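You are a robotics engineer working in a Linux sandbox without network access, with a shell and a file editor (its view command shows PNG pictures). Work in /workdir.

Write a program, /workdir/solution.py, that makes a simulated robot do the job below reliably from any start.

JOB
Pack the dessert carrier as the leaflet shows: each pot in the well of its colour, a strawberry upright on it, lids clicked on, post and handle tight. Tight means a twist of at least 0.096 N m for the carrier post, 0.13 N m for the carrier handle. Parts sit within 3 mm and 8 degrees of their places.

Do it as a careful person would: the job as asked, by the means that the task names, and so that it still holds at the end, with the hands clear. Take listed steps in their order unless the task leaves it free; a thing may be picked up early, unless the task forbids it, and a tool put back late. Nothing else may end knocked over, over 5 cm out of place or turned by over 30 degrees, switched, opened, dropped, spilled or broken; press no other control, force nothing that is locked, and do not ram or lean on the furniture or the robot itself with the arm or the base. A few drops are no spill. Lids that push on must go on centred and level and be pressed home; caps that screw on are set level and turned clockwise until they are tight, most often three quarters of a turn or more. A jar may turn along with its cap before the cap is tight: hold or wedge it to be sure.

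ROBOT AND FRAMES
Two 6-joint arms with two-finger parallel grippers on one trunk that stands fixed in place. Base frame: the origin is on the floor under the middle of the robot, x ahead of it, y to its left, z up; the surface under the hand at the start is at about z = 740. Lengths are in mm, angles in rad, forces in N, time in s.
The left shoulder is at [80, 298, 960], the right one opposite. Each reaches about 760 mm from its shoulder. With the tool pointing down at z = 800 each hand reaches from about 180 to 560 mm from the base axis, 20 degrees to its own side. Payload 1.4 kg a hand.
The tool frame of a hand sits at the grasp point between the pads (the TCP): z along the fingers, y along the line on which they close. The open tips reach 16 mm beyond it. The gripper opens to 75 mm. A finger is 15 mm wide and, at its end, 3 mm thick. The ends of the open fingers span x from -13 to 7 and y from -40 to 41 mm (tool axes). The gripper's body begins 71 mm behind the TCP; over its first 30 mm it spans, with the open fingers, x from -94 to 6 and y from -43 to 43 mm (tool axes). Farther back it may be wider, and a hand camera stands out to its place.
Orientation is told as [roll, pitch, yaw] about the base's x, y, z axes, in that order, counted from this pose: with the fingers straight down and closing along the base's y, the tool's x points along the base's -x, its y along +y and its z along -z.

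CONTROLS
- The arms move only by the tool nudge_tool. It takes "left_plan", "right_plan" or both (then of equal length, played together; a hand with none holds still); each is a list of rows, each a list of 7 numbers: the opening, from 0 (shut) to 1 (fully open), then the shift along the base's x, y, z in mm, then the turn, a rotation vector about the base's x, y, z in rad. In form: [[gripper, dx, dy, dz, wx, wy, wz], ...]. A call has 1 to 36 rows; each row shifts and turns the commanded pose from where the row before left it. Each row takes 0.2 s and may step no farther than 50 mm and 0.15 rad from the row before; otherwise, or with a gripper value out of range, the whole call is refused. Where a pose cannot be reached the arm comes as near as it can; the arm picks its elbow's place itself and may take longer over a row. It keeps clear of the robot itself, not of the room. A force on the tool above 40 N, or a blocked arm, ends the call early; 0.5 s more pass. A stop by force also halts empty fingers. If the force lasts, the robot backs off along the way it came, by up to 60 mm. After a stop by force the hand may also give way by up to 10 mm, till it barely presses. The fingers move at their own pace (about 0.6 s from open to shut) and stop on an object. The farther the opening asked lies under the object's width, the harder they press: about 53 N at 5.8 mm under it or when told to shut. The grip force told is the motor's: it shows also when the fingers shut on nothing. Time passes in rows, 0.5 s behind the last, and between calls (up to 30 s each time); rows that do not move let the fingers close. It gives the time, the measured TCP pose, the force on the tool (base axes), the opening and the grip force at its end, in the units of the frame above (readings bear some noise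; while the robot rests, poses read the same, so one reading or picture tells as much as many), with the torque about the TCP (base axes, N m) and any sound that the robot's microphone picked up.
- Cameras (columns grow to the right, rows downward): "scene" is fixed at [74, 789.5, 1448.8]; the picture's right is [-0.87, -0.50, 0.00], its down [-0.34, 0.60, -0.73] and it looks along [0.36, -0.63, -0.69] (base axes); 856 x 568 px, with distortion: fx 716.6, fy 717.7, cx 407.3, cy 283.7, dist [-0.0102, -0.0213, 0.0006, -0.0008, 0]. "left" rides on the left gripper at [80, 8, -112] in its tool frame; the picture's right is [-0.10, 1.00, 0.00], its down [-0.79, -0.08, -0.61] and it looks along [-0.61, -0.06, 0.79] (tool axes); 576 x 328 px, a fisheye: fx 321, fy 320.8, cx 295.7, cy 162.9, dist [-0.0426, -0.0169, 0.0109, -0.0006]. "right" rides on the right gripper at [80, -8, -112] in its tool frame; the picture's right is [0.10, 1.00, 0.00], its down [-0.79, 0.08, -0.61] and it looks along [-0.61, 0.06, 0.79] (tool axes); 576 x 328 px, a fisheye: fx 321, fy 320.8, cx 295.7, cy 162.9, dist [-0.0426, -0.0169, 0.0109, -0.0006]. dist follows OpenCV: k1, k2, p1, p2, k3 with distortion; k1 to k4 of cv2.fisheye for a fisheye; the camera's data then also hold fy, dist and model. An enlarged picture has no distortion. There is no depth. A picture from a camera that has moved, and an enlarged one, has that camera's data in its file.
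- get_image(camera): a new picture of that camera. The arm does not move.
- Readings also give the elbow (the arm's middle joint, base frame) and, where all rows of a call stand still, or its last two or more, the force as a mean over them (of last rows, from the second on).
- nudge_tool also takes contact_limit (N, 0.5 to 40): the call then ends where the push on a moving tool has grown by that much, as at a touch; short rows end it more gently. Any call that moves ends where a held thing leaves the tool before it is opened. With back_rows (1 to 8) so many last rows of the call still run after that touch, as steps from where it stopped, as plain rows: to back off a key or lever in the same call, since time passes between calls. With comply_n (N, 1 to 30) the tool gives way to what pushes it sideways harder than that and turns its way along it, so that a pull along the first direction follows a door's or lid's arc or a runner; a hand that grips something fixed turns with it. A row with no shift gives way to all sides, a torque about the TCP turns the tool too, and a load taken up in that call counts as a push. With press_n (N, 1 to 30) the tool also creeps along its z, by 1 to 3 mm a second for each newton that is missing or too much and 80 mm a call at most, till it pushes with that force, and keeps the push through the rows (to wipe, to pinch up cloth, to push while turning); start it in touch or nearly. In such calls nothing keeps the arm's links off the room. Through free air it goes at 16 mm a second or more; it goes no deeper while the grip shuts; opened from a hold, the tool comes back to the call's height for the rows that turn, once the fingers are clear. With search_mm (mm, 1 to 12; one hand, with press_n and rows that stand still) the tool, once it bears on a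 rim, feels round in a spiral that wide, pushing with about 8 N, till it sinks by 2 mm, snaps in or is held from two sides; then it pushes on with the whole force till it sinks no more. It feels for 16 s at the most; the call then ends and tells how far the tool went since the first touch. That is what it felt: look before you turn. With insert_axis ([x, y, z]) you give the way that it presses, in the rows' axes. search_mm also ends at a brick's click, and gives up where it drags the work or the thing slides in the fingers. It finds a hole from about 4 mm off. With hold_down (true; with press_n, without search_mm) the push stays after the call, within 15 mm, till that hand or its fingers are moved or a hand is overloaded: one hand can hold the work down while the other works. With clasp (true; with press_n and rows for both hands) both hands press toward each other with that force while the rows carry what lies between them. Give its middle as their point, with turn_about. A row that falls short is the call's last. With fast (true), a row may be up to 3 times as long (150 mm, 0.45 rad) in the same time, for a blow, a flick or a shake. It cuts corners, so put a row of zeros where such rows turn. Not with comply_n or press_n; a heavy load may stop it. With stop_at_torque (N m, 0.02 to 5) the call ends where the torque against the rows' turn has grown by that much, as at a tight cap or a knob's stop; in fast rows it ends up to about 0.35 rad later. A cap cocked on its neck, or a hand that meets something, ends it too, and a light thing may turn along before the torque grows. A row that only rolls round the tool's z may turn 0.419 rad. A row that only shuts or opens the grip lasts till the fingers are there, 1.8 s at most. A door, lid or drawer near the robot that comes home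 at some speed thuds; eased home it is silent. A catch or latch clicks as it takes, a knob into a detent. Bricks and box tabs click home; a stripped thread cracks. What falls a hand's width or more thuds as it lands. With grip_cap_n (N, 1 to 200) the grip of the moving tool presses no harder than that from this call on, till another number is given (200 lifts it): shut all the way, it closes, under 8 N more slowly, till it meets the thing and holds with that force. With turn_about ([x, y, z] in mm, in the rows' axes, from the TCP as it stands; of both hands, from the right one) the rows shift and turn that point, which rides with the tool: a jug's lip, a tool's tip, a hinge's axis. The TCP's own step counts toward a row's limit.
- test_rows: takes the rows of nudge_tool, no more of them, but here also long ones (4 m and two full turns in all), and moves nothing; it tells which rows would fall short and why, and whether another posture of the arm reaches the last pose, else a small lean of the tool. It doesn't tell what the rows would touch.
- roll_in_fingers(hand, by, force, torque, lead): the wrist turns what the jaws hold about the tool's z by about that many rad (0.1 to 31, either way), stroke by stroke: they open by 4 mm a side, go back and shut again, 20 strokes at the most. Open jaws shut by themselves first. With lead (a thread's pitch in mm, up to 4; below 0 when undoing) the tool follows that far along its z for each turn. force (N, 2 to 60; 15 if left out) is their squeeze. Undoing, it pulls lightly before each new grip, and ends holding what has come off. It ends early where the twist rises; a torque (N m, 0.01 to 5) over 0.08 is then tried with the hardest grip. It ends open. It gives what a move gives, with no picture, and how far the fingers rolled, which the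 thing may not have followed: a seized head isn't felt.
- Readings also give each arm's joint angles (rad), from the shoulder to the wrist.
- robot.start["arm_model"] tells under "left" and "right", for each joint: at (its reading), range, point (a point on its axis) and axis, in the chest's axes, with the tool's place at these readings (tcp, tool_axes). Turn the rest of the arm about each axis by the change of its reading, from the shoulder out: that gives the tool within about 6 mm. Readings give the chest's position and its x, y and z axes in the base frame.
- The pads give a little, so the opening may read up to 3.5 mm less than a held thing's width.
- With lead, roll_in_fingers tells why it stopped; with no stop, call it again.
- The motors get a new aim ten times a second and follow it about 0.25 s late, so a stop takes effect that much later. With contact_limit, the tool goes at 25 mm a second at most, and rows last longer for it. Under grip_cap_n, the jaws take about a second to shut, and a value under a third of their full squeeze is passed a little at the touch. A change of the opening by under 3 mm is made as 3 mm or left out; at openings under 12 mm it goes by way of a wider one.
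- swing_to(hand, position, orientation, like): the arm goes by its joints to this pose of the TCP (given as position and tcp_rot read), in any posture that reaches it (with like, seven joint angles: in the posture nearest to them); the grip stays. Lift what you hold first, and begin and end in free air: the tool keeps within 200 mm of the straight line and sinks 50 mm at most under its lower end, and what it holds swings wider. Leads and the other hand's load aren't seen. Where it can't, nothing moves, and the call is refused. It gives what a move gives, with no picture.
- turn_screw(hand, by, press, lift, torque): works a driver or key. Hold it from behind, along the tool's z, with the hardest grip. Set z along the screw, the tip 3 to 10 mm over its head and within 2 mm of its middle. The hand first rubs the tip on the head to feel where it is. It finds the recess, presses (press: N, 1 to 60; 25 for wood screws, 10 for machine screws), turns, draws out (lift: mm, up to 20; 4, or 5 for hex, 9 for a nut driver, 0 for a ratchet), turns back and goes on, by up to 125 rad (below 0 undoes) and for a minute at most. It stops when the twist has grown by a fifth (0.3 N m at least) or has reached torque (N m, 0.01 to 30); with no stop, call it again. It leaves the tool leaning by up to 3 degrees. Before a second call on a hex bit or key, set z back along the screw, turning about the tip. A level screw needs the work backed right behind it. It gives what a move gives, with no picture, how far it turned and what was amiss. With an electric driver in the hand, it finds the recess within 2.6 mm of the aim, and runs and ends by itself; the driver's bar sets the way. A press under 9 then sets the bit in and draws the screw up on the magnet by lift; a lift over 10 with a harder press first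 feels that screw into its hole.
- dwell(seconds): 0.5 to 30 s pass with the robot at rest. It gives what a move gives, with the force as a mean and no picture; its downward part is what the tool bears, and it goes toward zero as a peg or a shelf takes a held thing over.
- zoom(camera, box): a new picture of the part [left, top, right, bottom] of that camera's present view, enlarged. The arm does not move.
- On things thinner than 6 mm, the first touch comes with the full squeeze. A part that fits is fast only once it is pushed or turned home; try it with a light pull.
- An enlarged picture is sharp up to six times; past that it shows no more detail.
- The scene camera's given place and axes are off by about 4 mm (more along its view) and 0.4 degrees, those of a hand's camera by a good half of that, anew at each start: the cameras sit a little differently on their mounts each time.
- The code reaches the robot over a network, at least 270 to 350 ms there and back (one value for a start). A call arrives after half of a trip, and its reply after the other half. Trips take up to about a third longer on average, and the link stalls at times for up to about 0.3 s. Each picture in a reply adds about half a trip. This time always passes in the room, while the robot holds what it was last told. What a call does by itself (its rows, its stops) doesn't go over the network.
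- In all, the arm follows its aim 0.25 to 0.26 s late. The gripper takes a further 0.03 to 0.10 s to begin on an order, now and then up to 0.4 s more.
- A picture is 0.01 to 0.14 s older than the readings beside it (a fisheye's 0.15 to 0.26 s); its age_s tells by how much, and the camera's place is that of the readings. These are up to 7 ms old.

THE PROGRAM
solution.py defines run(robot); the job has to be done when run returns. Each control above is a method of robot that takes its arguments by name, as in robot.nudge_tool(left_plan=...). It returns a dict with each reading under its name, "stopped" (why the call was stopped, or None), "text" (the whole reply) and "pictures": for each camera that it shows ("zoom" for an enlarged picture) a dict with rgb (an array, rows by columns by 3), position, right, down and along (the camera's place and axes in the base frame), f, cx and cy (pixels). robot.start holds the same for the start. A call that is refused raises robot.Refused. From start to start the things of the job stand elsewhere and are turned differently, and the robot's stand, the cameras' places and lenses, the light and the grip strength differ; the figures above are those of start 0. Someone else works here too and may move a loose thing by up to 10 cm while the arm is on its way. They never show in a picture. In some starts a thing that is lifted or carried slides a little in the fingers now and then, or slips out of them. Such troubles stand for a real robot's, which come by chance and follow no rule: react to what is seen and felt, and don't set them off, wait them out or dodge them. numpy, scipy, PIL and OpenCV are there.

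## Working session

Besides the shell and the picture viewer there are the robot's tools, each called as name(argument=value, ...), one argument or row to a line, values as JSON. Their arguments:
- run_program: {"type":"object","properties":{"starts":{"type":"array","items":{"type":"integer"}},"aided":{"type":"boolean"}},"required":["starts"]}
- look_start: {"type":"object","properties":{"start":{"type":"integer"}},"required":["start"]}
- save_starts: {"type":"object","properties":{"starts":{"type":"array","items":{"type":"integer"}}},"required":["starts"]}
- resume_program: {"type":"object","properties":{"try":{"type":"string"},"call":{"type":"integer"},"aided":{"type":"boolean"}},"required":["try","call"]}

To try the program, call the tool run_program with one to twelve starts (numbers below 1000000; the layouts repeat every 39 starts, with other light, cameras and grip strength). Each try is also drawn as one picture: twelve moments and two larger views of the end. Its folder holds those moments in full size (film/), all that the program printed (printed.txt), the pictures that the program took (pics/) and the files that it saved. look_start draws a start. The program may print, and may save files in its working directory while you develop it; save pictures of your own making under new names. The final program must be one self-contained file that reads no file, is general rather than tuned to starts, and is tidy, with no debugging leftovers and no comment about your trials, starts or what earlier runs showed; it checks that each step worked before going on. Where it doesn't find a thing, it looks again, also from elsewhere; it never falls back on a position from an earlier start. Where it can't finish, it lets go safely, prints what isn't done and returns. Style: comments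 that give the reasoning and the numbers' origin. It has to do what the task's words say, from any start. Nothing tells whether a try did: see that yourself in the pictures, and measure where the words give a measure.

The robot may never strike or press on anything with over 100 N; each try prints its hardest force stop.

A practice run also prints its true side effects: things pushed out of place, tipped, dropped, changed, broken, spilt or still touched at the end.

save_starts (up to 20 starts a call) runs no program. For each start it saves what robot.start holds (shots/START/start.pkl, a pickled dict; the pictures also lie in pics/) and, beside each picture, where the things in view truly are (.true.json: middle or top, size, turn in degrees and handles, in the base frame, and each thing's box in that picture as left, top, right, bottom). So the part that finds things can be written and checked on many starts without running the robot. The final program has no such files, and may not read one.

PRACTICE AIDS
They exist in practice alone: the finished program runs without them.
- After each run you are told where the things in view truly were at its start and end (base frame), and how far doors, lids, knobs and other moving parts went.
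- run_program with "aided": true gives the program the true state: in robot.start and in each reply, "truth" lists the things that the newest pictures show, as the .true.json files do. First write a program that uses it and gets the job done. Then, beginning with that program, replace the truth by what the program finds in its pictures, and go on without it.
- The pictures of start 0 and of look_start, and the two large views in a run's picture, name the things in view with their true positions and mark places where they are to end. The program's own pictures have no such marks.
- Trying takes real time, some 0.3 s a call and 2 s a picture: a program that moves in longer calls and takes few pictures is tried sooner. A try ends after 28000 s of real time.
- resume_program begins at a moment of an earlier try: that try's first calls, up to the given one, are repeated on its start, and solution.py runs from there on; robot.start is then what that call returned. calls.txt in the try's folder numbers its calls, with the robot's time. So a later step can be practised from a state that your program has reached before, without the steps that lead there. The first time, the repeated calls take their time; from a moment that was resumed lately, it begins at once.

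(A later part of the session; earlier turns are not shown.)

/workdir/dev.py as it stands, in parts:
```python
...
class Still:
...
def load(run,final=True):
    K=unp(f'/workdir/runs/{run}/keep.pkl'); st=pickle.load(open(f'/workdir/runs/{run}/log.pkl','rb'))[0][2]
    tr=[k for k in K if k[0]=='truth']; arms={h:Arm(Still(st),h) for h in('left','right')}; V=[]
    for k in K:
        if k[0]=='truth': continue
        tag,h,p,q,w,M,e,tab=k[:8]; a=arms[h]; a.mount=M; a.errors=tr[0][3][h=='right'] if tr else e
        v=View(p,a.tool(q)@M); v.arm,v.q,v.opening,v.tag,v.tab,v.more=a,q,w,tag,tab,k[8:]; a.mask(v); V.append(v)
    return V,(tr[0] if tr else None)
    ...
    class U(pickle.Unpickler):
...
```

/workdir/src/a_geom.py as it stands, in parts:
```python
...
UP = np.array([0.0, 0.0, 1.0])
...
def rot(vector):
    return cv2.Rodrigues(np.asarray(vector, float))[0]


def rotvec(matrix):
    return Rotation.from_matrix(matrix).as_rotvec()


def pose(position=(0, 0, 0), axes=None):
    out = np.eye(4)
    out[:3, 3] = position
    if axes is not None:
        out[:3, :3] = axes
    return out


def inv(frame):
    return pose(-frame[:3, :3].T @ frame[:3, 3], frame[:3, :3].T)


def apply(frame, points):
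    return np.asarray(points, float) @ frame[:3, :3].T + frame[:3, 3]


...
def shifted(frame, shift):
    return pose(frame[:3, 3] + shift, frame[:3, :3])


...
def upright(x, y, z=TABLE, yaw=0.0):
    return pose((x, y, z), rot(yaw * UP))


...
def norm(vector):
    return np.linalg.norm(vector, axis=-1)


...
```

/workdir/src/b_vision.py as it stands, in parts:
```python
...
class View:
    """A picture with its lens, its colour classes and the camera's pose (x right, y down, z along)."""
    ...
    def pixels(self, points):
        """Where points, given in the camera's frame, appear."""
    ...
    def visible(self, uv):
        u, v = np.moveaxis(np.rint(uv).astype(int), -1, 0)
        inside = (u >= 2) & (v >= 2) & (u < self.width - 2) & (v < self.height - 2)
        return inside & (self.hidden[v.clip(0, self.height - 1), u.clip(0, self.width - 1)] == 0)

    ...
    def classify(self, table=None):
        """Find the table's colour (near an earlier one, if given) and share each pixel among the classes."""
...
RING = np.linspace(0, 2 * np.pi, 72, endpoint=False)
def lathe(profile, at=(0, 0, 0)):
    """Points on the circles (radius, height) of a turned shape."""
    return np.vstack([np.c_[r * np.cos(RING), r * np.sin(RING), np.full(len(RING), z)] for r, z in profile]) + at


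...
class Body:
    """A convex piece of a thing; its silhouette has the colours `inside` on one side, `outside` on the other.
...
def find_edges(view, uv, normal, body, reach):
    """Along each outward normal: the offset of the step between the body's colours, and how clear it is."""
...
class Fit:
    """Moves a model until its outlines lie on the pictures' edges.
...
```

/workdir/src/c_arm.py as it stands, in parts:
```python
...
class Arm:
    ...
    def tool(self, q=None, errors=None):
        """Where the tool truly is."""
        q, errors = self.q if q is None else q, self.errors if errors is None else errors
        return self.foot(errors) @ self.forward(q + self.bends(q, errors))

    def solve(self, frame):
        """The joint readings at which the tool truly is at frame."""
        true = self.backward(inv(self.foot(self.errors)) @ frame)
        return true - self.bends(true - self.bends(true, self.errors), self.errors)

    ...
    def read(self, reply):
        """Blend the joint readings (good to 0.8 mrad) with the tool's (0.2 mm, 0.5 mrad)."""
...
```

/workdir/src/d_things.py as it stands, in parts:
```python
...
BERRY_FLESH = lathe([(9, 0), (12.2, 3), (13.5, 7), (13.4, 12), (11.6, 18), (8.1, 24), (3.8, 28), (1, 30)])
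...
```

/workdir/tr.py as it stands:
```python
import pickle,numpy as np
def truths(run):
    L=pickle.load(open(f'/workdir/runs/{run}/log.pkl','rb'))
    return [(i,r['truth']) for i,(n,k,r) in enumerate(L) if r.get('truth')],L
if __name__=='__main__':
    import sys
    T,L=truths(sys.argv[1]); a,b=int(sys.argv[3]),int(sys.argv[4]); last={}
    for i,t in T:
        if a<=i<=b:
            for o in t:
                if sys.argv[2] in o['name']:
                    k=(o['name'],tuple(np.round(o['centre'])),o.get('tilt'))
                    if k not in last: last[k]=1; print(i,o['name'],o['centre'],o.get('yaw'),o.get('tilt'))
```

View /workdir/v/a.png

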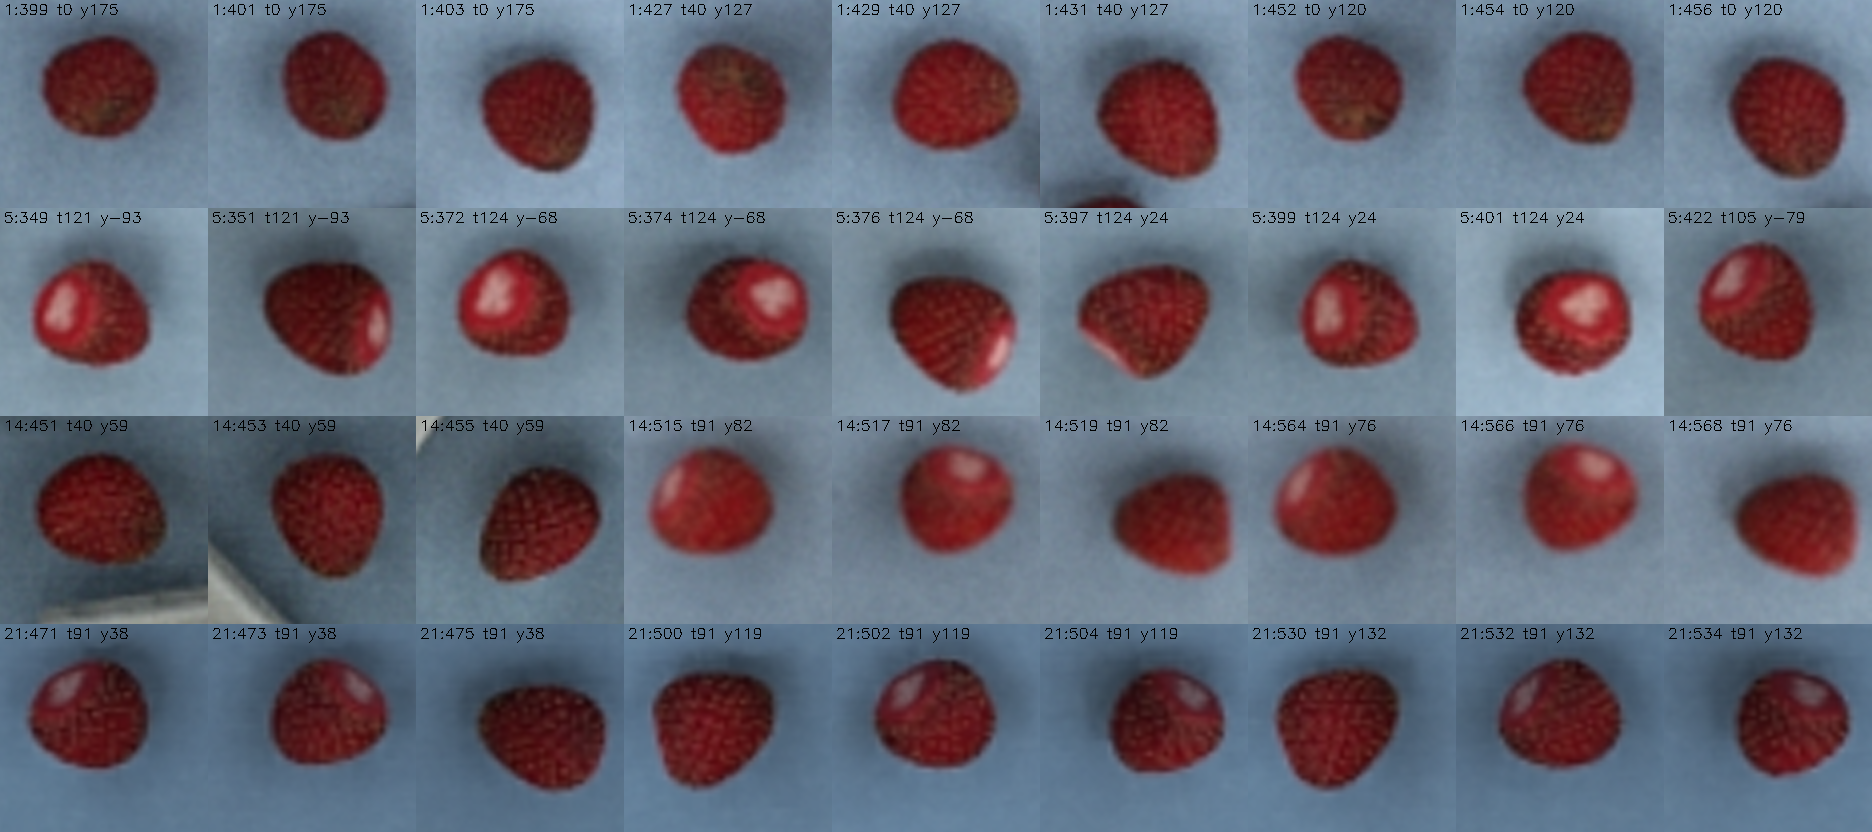

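```bash
cd /workdir; cat src/b_vision.py; sed -n 20,90p src/a_geom.py
```

```text
# -------------------------------------------------------------------- colour

# Colours relative to the table top's, which cancels each camera's cast and exposure:
# (log R/G, log B/G, least and greatest log brightness, spread of the first two).
PALETTE = {
    "table": [(0.0, 0.0, -0.55, 0.2, 0.035)],
    "white": [(0.19, -0.15, -0.15, 0.5, 0.04)],
    "black": [(0.18, -0.11, -2.2, -0.75, 0.06)],
    "grey": [(0.15, -0.07, -0.75, -0.35, 0.04)],
    "yellow": [(0.24, -0.72, -0.55, 0.25, 0.06), (0.22, -0.52, -0.35, 0.25, 0.055)],
    "pink": [(0.48, -0.04, -0.4, 0.3, 0.05), (0.60, 0.0, -0.5, 0.1, 0.05), (0.38, -0.04, -0.3, 0.25, 0.04)],
    "purple": [(0.28, 0.18, -0.55, 0.1, 0.06), (0.42, 0.38, -0.8, -0.1, 0.07)],
    "brown": [(0.36, -0.23, -0.75, -0.2, 0.06), (0.56, -0.36, -1.3, -0.45, 0.07)],
    "red": [(1.2, -0.12, -1.6, -0.6, 0.17)],
    "blue": [(-0.48, 0.29, -0.9, -0.1, 0.09)],
    "wood": [(0.34, -0.48, -0.4, 0.15, 0.04)],
    "green": [(-0.06, -0.29, -0.4, 0.15, 0.045)],
    "floor": [(0.68, -0.38, -0.45, 0.1, 0.06)],
}
FLAVOURS = ("yellow", "pink", "purple", "brown")
DARK = 8.0  # added before taking logarithms, so that the grain in dark pixels stays small


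def log_colour(rgb, table):
    level = np.log(rgb + DARK) - np.log(table + DARK)
    return np.stack([level[..., 0] - level[..., 1], level[..., 2] - level[..., 1], level.mean(-1)])


class View:
    """A picture with its lens, its colour classes and the camera's pose (x right, y down, z along)."""

    def __init__(self, picture, frame):
        self.picture, self.frame = picture, frame
        self.rgb = picture["rgb"]
        self.height, self.width = self.rgb.shape[:2]
        self.hidden = np.zeros((self.height, self.width), np.uint8)
        self.classes, self.table = {}, None

    def pixels(self, points):
        """Where points, given in the camera's frame, appear."""
        lens, (x, y, z) = self.picture, np.moveaxis(points, -1, 0)
        k = lens.get("dist")
        if lens.get("model") == "fisheye":
            radius = np.maximum(np.hypot(x, y), 1e-9)
            angle = np.minimum(np.arctan2(radius, z), 1.5)
            scale = angle * np.polyval([k[3], k[2], k[1], k[0], 1], angle ** 2) / radius
            u, v = x * scale, y * scale
        else:
            u, v = x / np.maximum(z, 1), y / np.maximum(z, 1)
            if k is not None:
                r2 = np.minimum(u * u + v * v, 1.5)
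                scale = np.polyval([k[4], k[1], k[0], 1], r2)
                u, v = (u * scale + 2 * k[2] * u * v + k[3] * (r2 + 2 * u * u),
                        v * scale + 2 * k[3] * u * v + k[2] * (r2 + 2 * v * v))
        return np.stack([lens["cx"] + lens["f"] * u, lens["cy"] + lens.get("fy", lens["f"]) * v], -1)

    def project(self, points):
        return self.pixels(apply(inv(self.frame), points))

    def visible(self, uv):
        u, v = np.moveaxis(np.rint(uv).astype(int), -1, 0)
        inside = (u >= 2) & (v >= 2) & (u < self.width - 2) & (v < self.height - 2)
        return inside & (self.hidden[v.clip(0, self.height - 1), u.clip(0, self.width - 1)] == 0)

    def colours(self, uv):
        return np.stack([map_coordinates(self.rgb[..., c], [uv[..., 1], uv[..., 0]], float, 1, "nearest")
                         for c in range(3)], -1)

    def classify(self, table=None):
        """Find the table's colour (near an earlier one, if given) and share each pixel among the classes."""
        smooth = cv2.GaussianBlur(self.rgb.astype(np.float32), (0, 0), 0.6)
        few = smooth[::3, ::3][self.hidden[::3, ::3] == 0]
        if table is None:  # the table is the commonest colour that is bluer than it is red
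            blue = few[(few[:, 2] > 1.06 * few[:, 0]) & (few[:, 2] < 1.8 * few[:, 0]) & (few[:, 1] > few[:, 0])
                       & (few[:, 1] > 60)]
            table = np.median(blue if len(blue) > 50 else few, axis=0)
        for spread in (0.08, 0.05):
            u, v, level = log_colour(few, table)
            same = few[(np.hypot(u, v) < spread) & (abs(level) < 0.5)]
            if len(same) > 400:
                same = same[same[:, 1] >= np.percentile(same[:, 1], 25)]  # without the shadows
                table = np.median(same, axis=0)
        self.table, colour = table, log_colour(smooth, table).astype(np.float32)
        scores = {}
        for name, kinds in PALETTE.items():
            best = np.full(self.hidden.shape, 1e3, np.float32)
            for u, v, low, high, spread in kinds:
                shades = [(u, v, low, high)]
                for level in np.arange(high, low, -0.1):  # bright shades are clipped in overexposed pictures
                    rgb = (table + DARK) * np.exp(np.array([u, 0, v]) - (u + v) / 3 + level) - DARK
                    if rgb.max() > 255 and (rgb.min() < 215 or name in ("table", "white")):
                        clipped = log_colour(np.minimum(rgb, 255), table)
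                        shades.append((*clipped, clipped[2]))
                for a, b, low, high in np.float32(shades):
                    hue = ((colour[0] - a) ** 2 + (colour[1] - b) ** 2) / np.float32(spread ** 2)
                    best = np.minimum(best, hue + 100 * (colour[2] - colour[2].clip(low, high)) ** 2)
            scores[name] = 1 / (1 + best / 4) ** 4
        total = sum(scores.values()) + 1e-4
        self.classes = {name: (255 * score / total).astype(np.uint8) for name, score in scores.items()}
        return self

    def share(self, names, uv):
        """How far the colour at some pixels is one of the named ones, from 0 to 1."""
        image, maps = sum(self.classes[name] for name in names), uv.reshape(-1, *uv.shape[-2:]).astype(np.float32)
        return cv2.remap(image, maps, None, cv2.INTER_LINEAR).reshape(uv.shape[:-1]) / np.float32(255)


# ------------------------------------------------------------------ outlines

RING = np.linspace(0, 2 * np.pi, 72, endpoint=False)


def lathe(profile, at=(0, 0, 0)):
    """Points on the circles (radius, height) of a turned shape."""
    return np.vstack([np.c_[r * np.cos(RING), r * np.sin(RING), np.full(len(RING), z)] for r, z in profile]) + at


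def rounded_box(half, radius, at):
    arc = np.linspace(0, np.pi / 2, 4)
    corner = np.array([[np.cos(a) * np.cos(b), np.cos(a) * np.sin(b), np.sin(a)] for a in arc for b in arc])
    corner = corner * radius + np.array(half) - radius
    return np.vstack([corner * sign for sign in itertools.product((1, -1), repeat=3)]) + at


def seen_from(eye, points, target):
    """Pinhole picture of points from eye, looking at target; its axes are right-handed like a camera's."""
    along = (target - eye) / norm(target - eye)
    right = np.cross([0.31, 0.9, 0.13], along)
    right /= norm(right)
    rays = points - eye
    flat = np.c_[rays @ right, rays @ np.cross(along, right)]
    return (1000 * flat / np.maximum(rays @ along, 1)[:, None]).astype(np.float32)


def within(polygon, points, margin=0.0):
    """Which points lie inside a convex polygon, or less than margin outside it."""
    hull = cv2.convexHull(polygon)[:, 0]
    edge = np.roll(hull, -1, axis=0) - hull
    normal = np.c_[edge[:, 1], -edge[:, 0]] / np.maximum(norm(edge), 1e-9)[:, None]
    return ((points @ normal.T - (hull * normal).sum(1)) < margin).all(1)


class Body:
    """A convex piece of a thing; its silhouette has the colours `inside` on one side, `outside` on the other.

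    Where it is `faint`, a mere step in shade counts as an edge too, if less. With no colours
    given, it is a mirror that looks darker than what lies behind it.
    """

    def __init__(self, points, inside=None, outside=None, count=60, faint=False):
        self.points, self.inside, self.outside, self.count, self.faint = points, inside, outside, count, faint

    def outline(self, eye):
        """Points on the silhouette and directions along it (clockwise in the picture)."""
        flat = seen_from(eye, self.points, self.points.mean(0))
        first = cv2.convexHull(flat, returnPoints=False)[:, 0]
        second = np.roll(first, -1)
        length = norm(flat[second] - flat[first])
        ends = np.cumsum(length)
        marks = (np.arange(self.count) + 0.5) * ends[-1] / self.count
        k = np.searchsorted(ends, marks)
        step = self.points[second[k]] - self.points[first[k]]
        return self.points[second[k]] - step * ((ends[k] - marks) / length[k])[:, None], step

    def covers(self, eye, points, margin=8.0):
        target = self.points.mean(0)
        return within(seen_from(eye, self.points, target), seen_from(eye, points, target), margin)


class Hole(Body):
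    """What shows through a stack of circles; `inside` is the colour seen through them."""

    def outline(self, eye):
        circles = self.points.reshape(-1, len(RING), 3)
        flat = seen_from(eye, self.points, self.points.mean(0)).reshape(len(circles), -1, 2)
        points, steps = [], []
        for k, circle in enumerate(circles):
            keep = np.arange(len(RING)) % max(1, len(RING) // self.count) == 0
            for other in set(range(len(circles))) - {k}:
                keep &= within(flat[other], flat[k])
            turn = np.sign(cv2.contourArea(flat[k], oriented=True))
            points.append(circle[keep])
            steps.append(turn * (np.roll(circle, -1, axis=0) - np.roll(circle, 1, axis=0))[keep])
        return np.vstack(points), np.vstack(steps)


def find_edges(view, uv, normal, body, reach):
    """Along each outward normal: the offset of the step between the body's colours, and how clear it is."""
    pace = 0.5 if reach < 10 else 1.0
    side = int(round(2.0 / pace))
    offsets = np.arange(-reach - 3, reach + 3 + pace / 2, pace)
    line = uv[:, None] + normal[:, None] * offsets[None, :, None]
    along = normal[:, None, ::-1] * [-1, 1]
    lines = np.stack([line - along, line, line + along])
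    colours = view.colours(lines).mean(0)
    if body.inside or body.outside:
        inner = view.share(body.inside, lines).mean(0) if body.inside else None
        outer = view.share(body.outside, lines).mean(0) if body.outside else None
        inner, outer = 1 - outer if inner is None else inner, 1 - inner if outer is None else outer
        if body.faint:
            inner, outer = (inner, np.maximum(outer, 0.4)) if body.inside else (np.maximum(inner, 0.4), outer)
        step = np.roll(inner, side, axis=1) * np.roll(outer, -side, axis=1)
    else:
        level = np.log(colours.mean(-1) + DARK)
        step = np.clip(5 * (np.roll(level, -side, axis=1) - np.roll(level, side, axis=1)), 0, 1)
    change = gaussian_filter1d(colours, 0.6 / pace, axis=1, order=1) / pace
    slope = norm(change) / view.table.mean()
    score = step * np.minimum(slope, 0.08) * np.exp(-0.5 * (offsets / reach) ** 2) * (abs(offsets) <= reach)
    row, k = np.arange(len(uv)), score.argmax(1).clip(3, len(offsets) - 4)
    clear = step[row, k] * (slope[row, k] > 0.02)
    # The edge lies where the colour changes fastest from the one side's to the other's.
    far = (k + 2 * side).clip(0, len(offsets) - 1), (k - 2 * side).clip(0, len(offsets) - 1)
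    rate = (change * (colours[row, far[0]] - colours[row, far[1]])[:, None]).sum(-1)
    for _ in range(side + 1):
        k = (k + np.argmax([rate[row, k - 1], rate[row, k], rate[row, k + 1]], axis=0) - 1).clip(1, len(offsets) - 2)
    before, peak, after = rate[row, k - 1], rate[row, k], rate[row, k + 1]
    found = offsets[k] + pace * np.clip(0.5 * (before - after) / np.minimum(before - 2 * peak + after, -1e-6), -1, 1)
    return found, clear * view.visible(uv + normal * found[:, None])


class Fit:
    """Moves a model until its outlines lie on the pictures' edges.

    place(x) lists (view, the thing's pose in the camera's frame, bodies, screens); screens are
    bodies in the thing's frame that hide what lies behind them. x stays near zero within `spread`.
    """

    def __init__(self, place, spread, reaches=(10, 5, 3, 2)):
        self.place, self.x, spread = place, np.zeros(len(spread)), np.array(spread, float)
        self.support, self.count, self.score, self.cover = 0.0, 0, -np.inf, np.diag(spread ** 2)
        for reach in reaches:
            self.measure(reach)
            if sum(len(seen[1]) for seen in self.seen) < 6:
                return
            clear = np.concatenate([seen[4] for seen in self.seen])
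            for scale in (reach / 2, reach / 4, max(0.5, reach / 6)):
                miss = self.misses(self.x)
                slopes = np.stack([(self.misses(self.x + 1e-3 * d) - miss) * 1e3 for d in np.diag(spread)], 1)
                # Neighbouring edge points err alike, so each counts as if it were good to 1.5 px only.
                weight = clear / (1 + (miss / scale) ** 2) ** 2 / 1.5 ** 2
                normal = slopes.T * weight @ slopes + np.eye(len(spread))
                self.x -= spread * np.linalg.solve(normal, slopes.T @ (weight * miss) + self.x / spread)
        self.cover = np.linalg.inv(normal) * np.outer(spread, spread)
        miss = self.misses(self.x)
        self.count = int((abs(miss) < 1.3).sum())
        self.support = self.count / max(self.expected, 1)
        # For weighing rival fits: close edges count for it, missing ones and a far stray from the start against it.
        self.score = np.exp(-miss ** 2 / 2).sum() - 0.3 * self.expected - 0.3 * ((self.x / spread) ** 2).sum()

    def measure(self, reach):
        self.seen, self.expected = [], 0
        for index, (view, frame, bodies, screens) in enumerate(self.place(self.x)):
            eye = inv(frame)[:3, 3]
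            for body in bodies:
                points, steps = body.outline(eye)
                if not len(points):
                    continue
                uv = view.pixels(apply(frame, points))
                along = view.pixels(apply(frame, points + 0.01 * steps / norm(steps)[:, None])) - uv
                normal = along[:, ::-1] * [1, -1] / np.maximum(norm(along), 1e-9)[:, None]
                keep = view.visible(uv)
                for screen in screens:
                    if screen is not body:
                        keep &= ~screen.covers(eye, points)
                self.expected += keep.sum()
                if keep.any():
                    points, uv, normal = points[keep], uv[keep], normal[keep]
                    found, clear = find_edges(view, uv, normal, body, reach)
                    good = clear > 0.25
                    self.seen.append((index, points[good], (uv + normal * found[:, None])[good], normal[good],
                                      clear[good]))

    def misses(self, x):
        placed = self.place(x)
        return np.concatenate([((placed[i][0].pixels(apply(placed[i][1], points)) - uv) * normal).sum(1)
                               for i, points, uv, normal, _ in self.seen])




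def rotvec(matrix):
    return Rotation.from_matrix(matrix).as_rotvec()


def pose(position=(0, 0, 0), axes=None):
    out = np.eye(4)
    out[:3, 3] = position
    if axes is not None:
        out[:3, :3] = axes
    return out


def inv(frame):
    return pose(-frame[:3, :3].T @ frame[:3, 3], frame[:3, :3].T)


def apply(frame, points):
    return np.asarray(points, float) @ frame[:3, :3].T + frame[:3, 3]


def nudged(frame, step):
    """The frame shifted by step[:3] and turned by step[3:] about its own origin, in outer axes."""
    return pose(frame[:3, 3] + step[:3], rot(step[3:]) @ frame[:3, :3])


def shifted(frame, shift):
    return pose(frame[:3, 3] + shift, frame[:3, :3])


def gap(frame, origin):
    """The step that takes origin to frame."""
    return np.r_[frame[:3, 3] - origin[:3, 3], rotvec(frame[:3, :3] @ origin[:3, :3].T)]


def upright(x, y, z=TABLE, yaw=0.0):
    return pose((x, y, z), rot(yaw * UP))


def yaw_of(frame):
    return np.arctan2(frame[1, 0], frame[0, 0])


def hand_axes(yaw, lean=0.0):
    """Tool axes: yaw about the vertical; lean > 0 points the fingers away from the camera."""
    return rot(yaw * UP) @ rot([0, -lean, 0]) @ DOWN_AXES


def wrap(angle, period=2 * np.pi):
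    return (angle + period / 2) % period - period / 2


def aligned(frame, like, period):
    """Of the poses in which a thing looks the same, turned by whole periods (None: by any angle), the nearest to `like`."""
    turn = yaw_of(frame) - yaw_of(like)
    return frame @ upright(0, 0, 0, (wrap(turn, period) if period else 0) - turn)


def norm(vector):
    return np.linalg.norm(vector, axis=-1)


def heading(angle):
    return np.array([np.cos(angle), np.sin(angle), 0.0])
```

```bash
cd /workdir; cat > t_b2.py <<'E'
# collect berry views with truth
exec(open('dev.py').read())
from tr import truths
D=[]
for s in (1,4,5,7,11,14,16,18,21,34):
    run=f'030_start{s}'; T,L=truths(run); T=dict(T); V,_=load(run); B={v.tag.split()[0]:v for v in V if v.tag.endswith(' base')}
    for v in V:
        i=int(v.tag.split()[0]); w=v.tag.split()[1]
        if 'strawberry' in v.tag and i in T:
            c=v.more[0] if w=='inspect' else v.more[0][:3,3] if w!='held' else (v.arm.tool(v.q)@v.more[0])[:3,3]
            O=[o for o in T[i] if 'small' in o['name'] and norm(np.array(o['centre'][:2])-c[:2])<25]
            if O: D.append(dict(s=s,i=i,w=w,pic=v.picture,frame=v.frame,hidden=np.packbits(v.hidden),tab=v.tab,o=O[0],est=v.more[0],tool=v.arm.tool(v.q),mount=v.arm.mount,
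                 truth=T[i],base=B[str(i)].more[:2] if str(i) in B else None))
pickle.dump(D,open('berries.pkl','wb'))
import collections; print(collections.Counter((d['w'],d['o']['tilt']//10*10) for d in D))
E
python3 t_b2.py; ls -la berries.pkl
```

```text
Counter({('inspect', 90): 201, ('inspect', 0): 169, ('hover', 0): 91, ('near', 0): 91, ('held', 90): 69, ('held', 0): 68, ('hover', 90): 67, ('near', 90): 67, ('held', 60): 55, ('check', 0): 49, ('inspect', 40): 21, ('inspect', 100): 15, ('inspect', 120): 14, ('held', 40): 11, ('held', 80): 11, ('held', 30): 10, ('held', 100): 9, ('hover', 40): 7, ('near', 40): 7, ('held', 120): 7, ('held', 10): 6, ('inspect', 110): 6, ('hover', 100): 5, ('near', 100): 5, ('hover', 120): 5, ('near', 120): 5, ('held', 50): 4, ('hover', 110): 2, ('near', 110): 2, ('held', 20): 2, ('held', 70): 2, ('held', 110): 1})
-rw-r--r-- 1 agent agent 644009863 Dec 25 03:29 berries.pkl
```

```bash
cd /workdir; cat > t_b3.py <<'E'
exec(open('dev.py').read())
D=pickle.load(open('berries.pkl','rb'))
def mk(d):
    v=View(d['pic'],d['frame']); v.hidden=np.unpackbits(d['hidden']).reshape(328,576); v.classify(d['tab']); return v
E=[]
for d in D:
    o=d['o']
    if o['tilt']>1: continue
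    v=mk(d); g=upright(*o['centre'][:2],o['centre'][2]-15,np.radians(o['yaw']))
    f=Fit(lambda x:[(v,inv(v.frame)@shifted(g,x),[Body(BERRY_FLESH,('red',),count=70)],[])],[6,6,1.5],(16,10,6,5))
    if not f.seen or len(f.seen[0][1])<25: continue
    g=shifted(g,f.x); _,P,uv,n,c=f.seen[0]; cam=inv(v.frame)@g
    # rays through the edge points, by Newton on the lens
    def ray(uv):
        r=apply(cam,P); r=r/r[:,2:]
        for _ in range(5):
            p=v.pixels(r); J=np.stack([(v.pixels(r+1e-5*e)-p)/1e-5 for e in np.eye(3)[:2]],-1); r[:,:2]+=np.linalg.solve(J,(uv-p)[...,None])[...,0]
        return r@cam[:3,:3]
    R=ray(uv); E.append((d['s'],d['i'],d['w'],inv(cam)[:3,3],R/norm(R)[:,None],c,f.x))
pickle.dump(E,open('edges.pkl','wb')); print(len(E))
E
time python3 t_b3.py
cat > t_b4.py <<'E'
exec(open('dev.py').read())
E=pickle.load(open('edges.pkl','rb'))
# star-shaped model: radius = polynomial in the direction from (0,0,12); a ray should graze it
import itertools
C=np.array([0,0,12.]); PW=[p for p in itertools.product(range(8),repeat=3) if sum(p) in(6,7)]
def basis(u): return np.stack([u[...,0]**a*u[...,1]**b*u[...,2]**c for a,b,c in PW],-1)
k=np.arange(6000); z=1-(2*k+1)/6000; U=np.c_[np.sqrt(1-z*z)*np.cos(k*2.399963),np.sqrt(1-z*z)*np.sin(k*2.399963),z]
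# support function h(n)=basis@w, start from the round model
h0=((BERRY_FLESH-C)@U.T).max(0); BU=basis(U); w=np.linalg.lstsq(BU,h0,rcond=None)[0]
def surf(w,U):
    g=np.stack([(basis((U+1e-4*e)/norm(U+1e-4*e)[:,None])@w*norm(U+1e-4*e)-basis((U-1e-4*e)/norm(U-1e-4*e)[:,None])@w*norm(U-1e-4*e))/2e-4 for e in np.eye(3)],1); return g
T=np.zeros((len(E),3)); A=np.linspace(0,2*np.pi,360,endpoint=False)
for it in range(7):
    N=np.zeros((len(w),)*2); b=np.zeros(len(w)); res=[]
    for j,(s,i,kind,eye,R,c,x) in enumerate(E):
        e=eye-C-T[j]; a=np.cross(R,[.31,.9,.13]); a/=norm(a)[:,None]; bb=np.cross(R,a)
        # the ray's distance from the body: max over normals across it of n.e - h(n)
        th=np.arctan2(bb@e,a@e)[:,None]+np.linspace(-.7,.7,29); n=a[:,None]*np.cos(th)[...,None]+bb[:,None]*np.sin(th)[...,None]
        B=basis(n); d=n@e-B@w; m=d.argmax(1); r=np.arange(len(R)); n,B,d=n[r,m],B[r,m],d[r,m]
        px=norm(e)/321; wt=c/(1+(d/(.8 if it<2 else .4))**2)**2/(.25**2+(.5*px)**2)/4
        J=np.c_[n,np.ones(len(n))*px]; P=np.diag([1/9,1/9,1/1.5**2,1/.3**2]); Ji=np.linalg.inv(J.T*wt@J+P); g=J.T@(wt*d)-P@np.r_[T[j],0]
        K=B.T*wt@J; N+=B.T*wt@B-K@Ji@K.T; b+=B.T@(wt*d)-K@Ji@g; t=Ji@g; T[j]+=t[:3]; res.append(d-J@t)
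    lam=.05; N+=lam*BU.T@BU; b+=lam*BU.T@(h0-BU@w)
    for n,h in(([0,0,1.],18),([0,0,-1.],12)): B=basis(np.array(n)); N+=3000*np.outer(B,B); b+=3000*B*(h-B@w)
    w+=np.linalg.solve(N,b); r=np.concatenate(res); print(it,np.median(abs(r)),np.percentile(abs(r),90),[round(float(basis(np.array(n,float))@w),2) for n in((1,0,0),(-1,0,0),(0,1,0),(0,-1,0),(0,0,1),(0,0,-1))],T.mean(0))
pickle.dump((U,BU@w,C),open('hull.pkl','wb'))
for kind in('inspect','hover','near','held','check'): r=np.concatenate([x for x,e in zip(res,E) if e[2]==kind]); print(kind,np.median(abs(r)),np.percentile(abs(r),90))
E
time python3 t_b4.py
```

```text
459
0 0.4380300907664615 1.810250684341067 [12.83, 14.1, 13.5, 13.31, 18.0, 12.0] [-0.05  0.03 -0.  ]
1 0.18968358876307911 0.8317893757376824 [12.72, 14.24, 13.53, 13.36, 18.0, 12.0] [-0.02  0.03  0.11]
2 0.14594437009267697 0.6275880130000784 [12.73, 14.32, 13.56, 13.4, 18.0, 12.0] [0.01 0.02 0.08]
3 0.1334308468126883 0.5628401550346913 [12.74, 14.37, 13.57, 13.41, 18.0, 12.0] [0.03 0.01 0.06]
4 0.12723625039753644 0.5239877910785536 [12.74, 14.4, 13.57, 13.42, 18.0, 12.0] [0.04 0.01 0.05]
5 0.12431586078386786 0.5041500715135954 [12.73, 14.42, 13.57, 13.43, 18.0, 12.0] [0.05 0.01 0.05]
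6 0.12229942446355731 0.4919888669652561 [12.73, 14.43, 13.57, 13.43, 18.0, 12.0] [0.06 0.01 0.05]
inspect 0.10568758870637363 0.3907590747256931
hover 0.12366748687974652 0.42644476483843796
near 0.13793217240303193 0.5046160148924663
held 0.13750460357148056 0.8750877411681208
check 0.14734158462909513 0.7580156485842088
real	0m17.145s
user	0m16.798s
sys	0m0.460s

real	0m26.367s
user	0m27.308s
sys	0m0.075s
```

```bash
cd /workdir; cat >> t_b4.py <<'E'
pickle.dump(T,open('T.pkl','wb'))
E
python3 t_b4.py >/dev/null
cat > t_b5.py <<'E'
exec(open('dev.py').read())
E=pickle.load(open('edges.pkl','rb')); T=pickle.load(open('T.pkl','rb')); U,h,C=pickle.load(open('hull.pkl','rb'))
from tr import truths
D=pickle.load(open('berries.pkl','rb')); Y={(d['s'],d['i'],d['w']):np.radians(d['o']['yaw']) for d in D}; del D
off=np.array([rot(-Y[e[:3]]*UP)@e[6]+t for e,t in zip(E,T)]); print('origin',off.mean(0),np.median(off,0),off.std(0)/np.sqrt(len(off)/4))
from scipy.spatial import HalfspaceIntersection,ConvexHull
def cut(z,c):
    a=np.c_[np.cos(RING),np.sin(RING)]; den=a@U[:,:2].T; num=h-U[:,:2]@c-U[:,2]*(z-12)
    return np.where(den>1e-6,num/np.maximum(den,1e-6),1e9).min(1)
im=np.full((640,1300,3),255,np.uint8); c=np.zeros(2)
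for z in (0.3,1,2,4,7,10,13,17,21,24,27,29,29.7):
    for _ in range(5): r=cut(z,c); c=c+2*np.array([(r*np.cos(RING)).mean(),(r*np.sin(RING)).mean()])*.9
    r=cut(z,c); F=np.fft.rfft(r)/len(r)*2
    print(z,c,round(F[0].real/2,2),[(round(f.real,2),round(-f.imag,2)) for f in F[2:5]].__repr__().replace('np.float64',''))
    P=c+r[:,None]*np.c_[np.cos(RING),np.sin(RING)]; cv2.polylines(im,[(P*20+320).astype(np.int32)],True,(int(z*8),0,255-int(z*8)))
    for k,x0 in((0,820),(1,1140)):
        for s in(P[:,k].min(),P[:,k].max()): cv2.circle(im,(int(x0+s*10),int(500-z*10)),2,(0,0,0),-1)
cv2.imwrite('v/a.png',im)
E
python3 t_b5.py
```

```text
origin [ 0.39  0.28 -0.03] [ 0.08  0.58 -0.12] [0.2  0.23 0.05]
0.3 [2.49 0.16] 5.28 [((-0.03), (0.05)), ((-0.02), (0.02)), ((-0.0), (0.0))]
1 [1.07 0.36] 8.65 [((-0.58), (0.41)), ((-0.26), (0.33)), ((-0.02), (0.09))]
2 [-0.54  0.15] 10.78 [((-0.31), (0.6)), ((-0.17), (0.34)), ((-0.05), (-0.03))]
4 [-0.81  0.01] 12.21 [((0.01), (0.85)), ((-0.4), (0.19)), ((0.01), (-0.01))]
7 [-0.66  0.  ] 13.19 [((-0.03), (0.89)), ((-0.46), (0.2)), ((-0.02), (-0.03))]
10 [-0.4   0.01] 13.3 [((-0.07), (0.83)), ((-0.43), (0.24)), ((-0.03), (0.01))]
13 [0.01 0.01] 12.9 [((-0.07), (0.8)), ((-0.4), (0.25)), ((-0.03), (0.02))]
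17 [0.71 0.  ] 11.78 [((-0.05), (0.76)), ((-0.37), (0.23)), ((-0.01), (0.02))]
21 [ 1.5  -0.08] 9.98 [((-0.05), (0.6)), ((-0.33), (0.12)), ((0.07), (-0.05))]
24 [ 1.36 -0.52] 7.62 [((-0.43), (-0.09)), ((-0.45), (-0.26)), ((0.06), (-0.25))]
27 [ 0.19 -0.73] 3.7 [((-0.82), (-0.43)), ((-0.37), (-0.09)), ((0.14), (0.09))]
29 [-2.89e+13 -4.86e+13] -2.4048266632759094e+17 [((-5.54077509177518e+16), (1.7305626955315152e+17)), ((-1.119380761688399e+17), (-2672765963905344.0)), ((2.1593074790190736e+16), (-8.620754973453982e+16))]/workdir/t_b5.py:15: RuntimeWarning: invalid value encountered in cast
  P=c+r[:,None]*np.c_[np.cos(RING),np.sin(RING)]; cv2.polylines(im,[(P*20+320).astype(np.int32)],True,(int(z*8),0,255-int(z*8)))
Traceback (most recent call last):
  File "/workdir/t_b5.py", line 17, in <module>
    for s in(P[:,k].min(),P[:,k].max()): cv2.circle(im,(int(x0+s*10),int(500-z*10)),2,(0,0,0),-1)
                                         ~~~~~~~~~~^^^^^^^^^^^^^^^^^^^^^^^^^^^^^^^^^^^^^^^^^^^^^^
cv2.error: OpenCV(4.12.0) :-1: error: (-5:Bad argument) in function 'circle'
> Overload resolution failed:
>  - Can't parse 'center'. Sequence item with index 0 has a wrong type
>  - Can't parse 'center'. Sequence item with index 0 has a wrong type
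```

View /workdir/v/a.png

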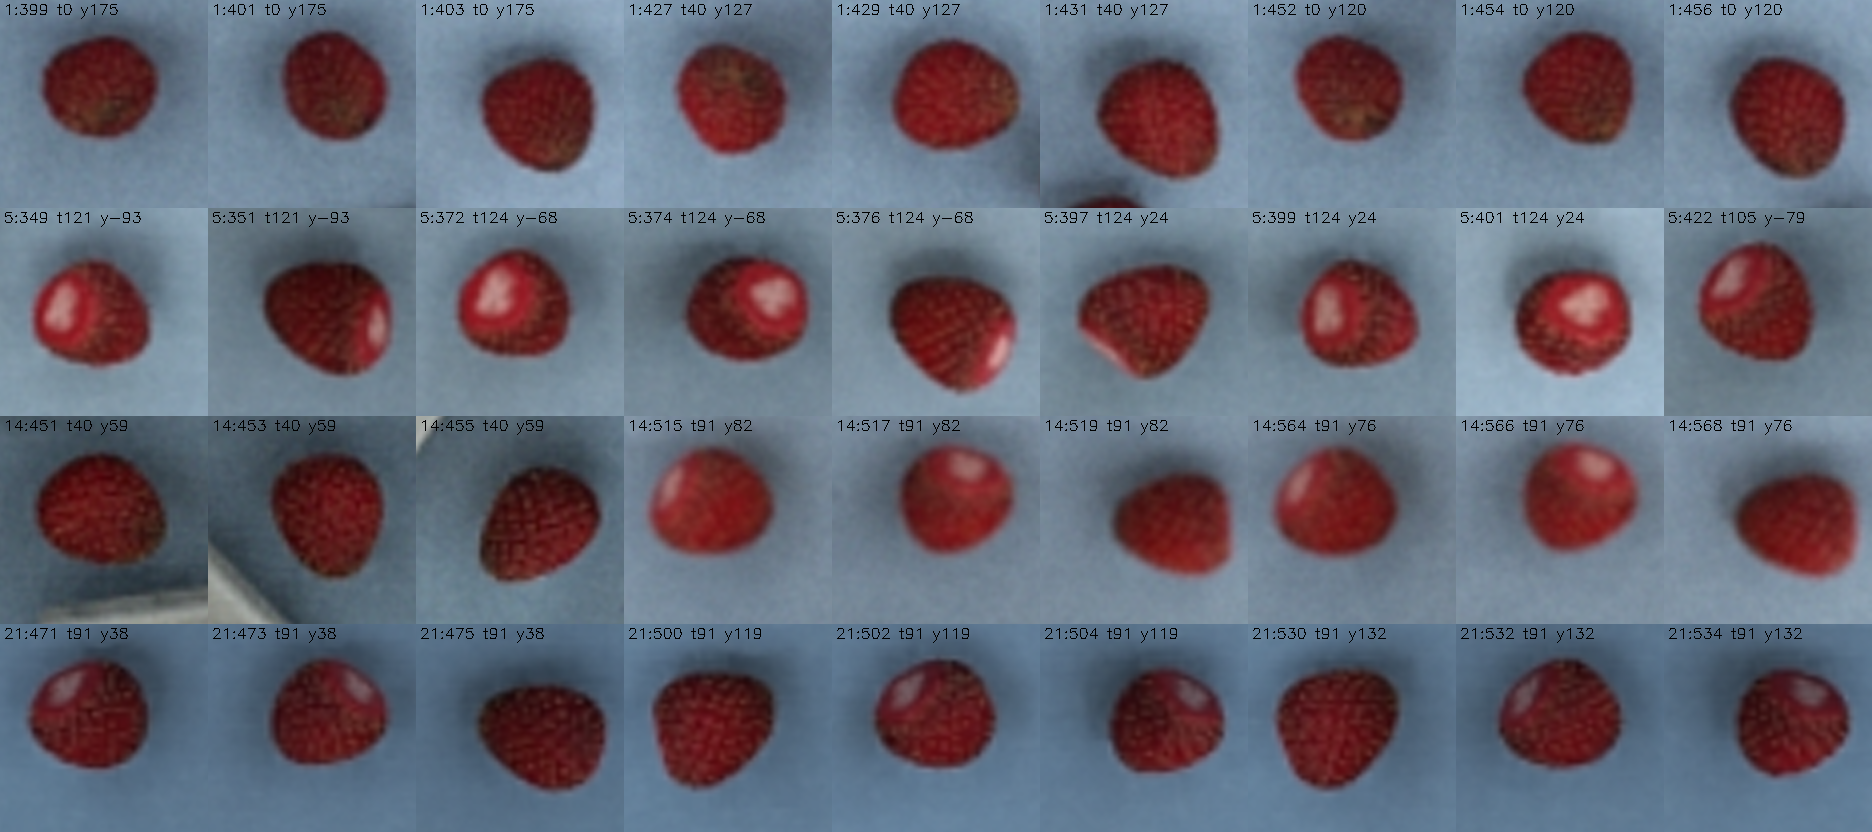

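```bash
cd /workdir; cat > t_b6.py <<'E'
exec(open('dev.py').read())
D=pickle.load(open('berries.pkl','rb'))
def mk(d):
    v=View(d['pic'],d['frame']); v.hidden=np.unpackbits(d['hidden']).reshape(328,576); v.classify(d['tab']); return v
E=[]; ball=Body(lathe([(14*np.sin(a),14*np.cos(a)) for a in np.linspace(.1,3.04,15)]),None,('table',),70)
for d in D:
    o=d['o']
    if d['w'] not in('inspect','hover','near') or o['centre'][2]>757: continue
    v=mk(d); g=pose(o['centre'])
    f=Fit(lambda x:[(v,inv(v.frame)@shifted(g,x),[Body(ball.points,('red',),count=70)],[])],[6,6,1.5],(16,12,10))
    g=shifted(g,f.x); cam=inv(v.frame)@g; u=v.pixels(cam[:3,3]); px=321/norm(cam[:3,3])
    # the blob of what is not table, round the berry
    m=(v.classes['table']<128)&(v.hidden==0); m=cv2.morphologyEx(m.astype(np.uint8),cv2.MORPH_OPEN,np.ones((3,3)))
    n,lab=cv2.connectedComponents(m,connectivity=4); 
    if not v.visible(u): continue
    blob=lab==lab[int(u[1]),int(u[0])]
    if not 350<blob.sum()/px**2<900: continue
    c=max(cv2.findContours(blob.astype(np.uint8),cv2.RETR_EXTERNAL,cv2.CHAIN_APPROX_NONE)[0],key=len)[:,0].astype(float)
    c=gaussian_filter1d(c,3,axis=0,mode='wrap'); t=np.roll(c,-2,0)-np.roll(c,2,0); nn=t[:,::-1]*[1,-1]/norm(t)[:,None]; nn*=np.sign(((c-u)*nn).sum())
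    k=np.linspace(0,len(c),60,endpoint=False).astype(int); c,nn=c[k],nn[k]
    fo,cl=find_edges(v,c,nn,ball,3); ok=cl>.25; uv=(c+nn*fo[:,None])[ok]
    if ok.sum()<30: continue
    r=np.tile(cam[:3,3]/cam[2,3],(len(uv),1))
    for _ in range(6):
        p=v.pixels(r); J=np.stack([(v.pixels(r+1e-5*e)-p)/1e-5 for e in np.eye(3)[:2]],-1); r[:,:2]+=np.linalg.solve(J,(uv-p)[...,None])[...,0]
    R=r@v.frame[:3,:3].T
    E.append(dict(key=(d['s'],*o['centre'],o['yaw'],o['tilt']),w=d['w'],eye=v.frame[:3,3]-g[:3,3],R=R/norm(R)[:,None],c=cl[ok],x=f.x))
pickle.dump(E,open('edges.pkl','wb')); print(len(E),len({e['key'] for e in E}))
E
python3 t_b6.py
cat > t_b7.py <<'E'
exec(open('dev.py').read())
E=pickle.load(open('edges.pkl','rb')); G={}
for e in E: G.setdefault(e['key'],[]).append(e)
G={k:v for k,v in G.items() if len(v)>=3 or k[-1]==0}
Z=np.array([0,2,5,9,14,19,23.5,27,29.2,30]); TH=RING[::2]
p=np.r_[[9,10.8,12.7,13.3,12.7,11,8.3,5.3,2.6,.5],[-.8,-.8,-.8,-.5,.1,1.1,2,2.7,3,3],np.zeros(10),0,.063,-.033,.017]; p0=p.copy()
def pts(p):
    r,cx,cy=p[:30].reshape(3,-1); s=1+p[30]*np.cos(2*TH)+p[31]*np.sin(2*TH)+p[32]*np.cos(3*TH)+p[33]*np.sin(3*TH)
    return np.stack([cx[:,None]+r[:,None]*s*np.cos(TH),cy[:,None]+r[:,None]*s*np.sin(TH),Z[:,None]-15+0*TH],-1).reshape(-1,3)
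def prep(e):
    R=e['R']; ax=R.mean(0); ax/=norm(ax); out=R-np.outer(R@ax,ax); out-=R*(out*R).sum(1)[:,None]; out/=norm(out)[:,None]; t=np.cross(R,out); a=np.linspace(-.6,.6,13)
    e['n']=out[:,None]*np.cos(a)[:,None]+t[:,None]*np.sin(a)[:,None]; e['px']=norm(e['eye'])/321; e['t']=np.zeros(4)
for e in E: prep(e)
def res(e,Q,P,step=1):
    N=e['n'][::step]; W=P@Q.T; h=N@W.T; k=h.argmax(-1); d=N@(e['eye']-e['t'][:3])-h.max(-1); m=d.argmax(1); r=np.arange(len(d))
    return d[r,m]-e['t'][3]*e['px'],N[r,m],k[r,m],W[k[r,m]]
def step(es,Q,P,Q0,dP=None,sc=.5,st=1):
    n=3+4*len(es); H=np.zeros((n,n)); g=np.zeros(n); cost=0; K=0; Np=0; bp=0; H[:3,:3]=np.eye(3)/(.025 if Q0 is not None else .5)**2; ds=[]
    if Q0 is not None: g[:3]=-H[:3,:3]@rotvec(Q@Q0.T)
    for j,e in enumerate(es):
        d,nn,k,W=res(e,Q,P,st); wt=e['c'][::st]/(1+(d/sc)**2)**2/(.25**2+(.5*e['px'])**2)/4*st; J=np.zeros((len(d),n)); J[:,:3]=np.cross(W,nn); s=slice(3+4*j,7+4*j); J[:,s]=np.c_[nn,np.full(len(d),e['px'])]
        H+=J.T*wt@J; g+=J.T@(wt*d); pr=np.array([1/9,1/9,1/4,1/.3**2]); H[s,s]+=np.diag(pr); g[s]-=pr*e['t']; cost+=np.log(1+(d/.4)**2).mean(); ds.append(d)
        if dP is not None: B=np.einsum('ni,npi->np',nn@Q,dP[k]); K=K+B.T*wt@J; Np=Np+B.T*wt@B; bp=bp+B.T@(wt*d)
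    Hi=np.linalg.inv(H); x=Hi@g
    for j,e in enumerate(es): e['t']=e['t']+x[3+4*j:7+4*j]
    return rot(x[:3])@Q,cost/len(es),(None if dP is None else (Np-K@Hi@K.T,bp-K@x)),np.concatenate(ds)
Q={k:rot(np.radians(k[4])*UP) for k in G if k[-1]==0}
def shape(n):
    global p
    for it in range(n):
        P=pts(p); dP=np.stack([(pts(p+1e-4*d)-P)/1e-4 for d in np.eye(len(p))],1); pr=np.r_[np.ones(30)/1.5**2,np.ones(4)/.05**2]; N=np.diag(pr); b=pr*(p0-p); ds=[]
        for k in Q:
            Q[k],c,(n_,b_),d=step(G[k],Q[k],P,rot(np.radians(k[4])*UP) if k[-1]==0 else None,dP); N+=n_; b+=b_; ds.append(d)
        p=p+.8*np.linalg.solve(N,b); d=np.concatenate(ds); print(len(Q),np.median(abs(d)).round(3),np.percentile(abs(d),90).round(3),flush=True)
shape(4)
for rnd in range(2):
    P=pts(p); seen={}
    for k in G:
        if k[-1]==0 or (k[-1]==91 and seen.get(k[0],0)>2): continue
        seen[k[0]]=seen.get(k[0],0)+(k[-1]==91); best=[]
        for a in RING[::9]:
            for b in RING[::12]:
                q=rot(a*UP)@rot([0,np.radians(k[-1]),0])@rot(b*UP)
                for e in G[k][:3]: e['t']=np.zeros(4)
                for sc in(2,1,.7,.5): q,c,_,_=step(G[k][:3],q,P,None,sc=sc,st=3)
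                best.append((c,q))
        c,q=min(best,key=lambda o:o[0]); tl=np.degrees(np.arccos(q[2,2]))
        for e in G[k]: e['t']=np.zeros(4)
        if rnd: print(k[0],k[-1],round(tl),round(c,2),'down',-q[2],round(min([c_ for c_,q_ in best if q_[:,2]@q[:,2]<.8]),2))
        if abs(tl-k[-1])<10: Q[k]=q
        else: Q.pop(k,None)
    shape(4)
print(p[:30].reshape(3,-1),p[30:]*100,np.ptp(pts(p),axis=0),pts(p).max(0)+pts(p).min(0)); pickle.dump((Z,p,Q),open('berry_model.pkl','wb'))
print('origin',np.mean([Q[k].T@(e['x']+e['t'][:3]) for k in Q if k[-1]==0 for e in G[k]],0))
E
time python3 t_b7.py
```

```text
687 134
55 1.664 2.742
55 0.345 0.968
55 0.195 0.552
55 0.143 0.391
80 0.185 1.357
80 0.154 0.564
80 0.135 0.372
80 0.124 0.338
1 40 40 0.2 down [ 0.64  0.08 -0.77] 1.28
1 119 120 0.14 down [-0.1  -0.86  0.51] 0.81
1 119 119 0.28 down [-0.11 -0.87  0.49] 0.9
1 101 103 0.25 down [-0.21 -0.95  0.23] 0.98
4 40 40 0.21 down [ 0.63  0.1  -0.77] 0.98
5 121 120 0.19 down [-0.34  0.8   0.5 ] 0.8
5 124 123 0.13 down [-0.57  0.62  0.54] 1.08
5 124 124 0.28 down [-0.58  0.59  0.56] 1.02
5 105 104 0.27 down [-0.7   0.67  0.24] 1.1
5 105 105 0.33 down [-0.71  0.66  0.26] 1.12
5 105 104 0.25 down [-0.68  0.69  0.24] 1.12
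5 41 41 0.1 down [ 0.61 -0.23 -0.76] 1.18
5 41 42 0.14 down [ 0.62 -0.24 -0.75] 1.39
7 126 126 0.38 down [-0.57 -0.57  0.59] 1.23
14 40 41 0.13 down [ 0.66  0.03 -0.75] 1.45
14 91 92 0.29 down [ 0.93 -0.35  0.03] 0.92
14 91 93 0.28 down [ 0.95 -0.31  0.04] 0.98
14 91 91 0.24 down [ 0.93 -0.37  0.01] 0.73
18 40 41 0.16 down [ 0.65  0.09 -0.75] 1.28
21 91 91 0.22 down [ 0.92 -0.4   0.02] 0.89
21 91 91 0.29 down [ 0.94 -0.34  0.01] 0.77
21 91 91 0.18 down [ 0.94 -0.35  0.01] 0.67
34 40 40 0.16 down [ 0.64  0.06 -0.76] 1.1
34 126 126 0.55 down [-0.54 -0.6   0.59] 1.43
34 106 106 0.21 down [-0.68 -0.67  0.28] 0.96
80 0.172 1.205
80 0.141 0.468
80 0.118 0.334
80 0.115 0.318
[[ 5.    8.83 11.6  13.25 13.16 11.8   9.8   7.44  5.05  2.9 ]
 [-0.4  -0.85 -0.82 -0.58 -0.03  0.83  1.85  2.84  3.64  3.93]
 [-0.3  -0.06 -0.14 -0.14 -0.14 -0.18 -0.21 -0.22 -0.1  -0.22]] [-0.01  6.73 -3.39  1.9 ] [27.25 26.87 30.  ] [-1.32 -0.42  0.  ]
origin [ 0.34  0.43 -0.69]
real	0m7.636s
user	0m7.798s
sys	0m0.032s
```

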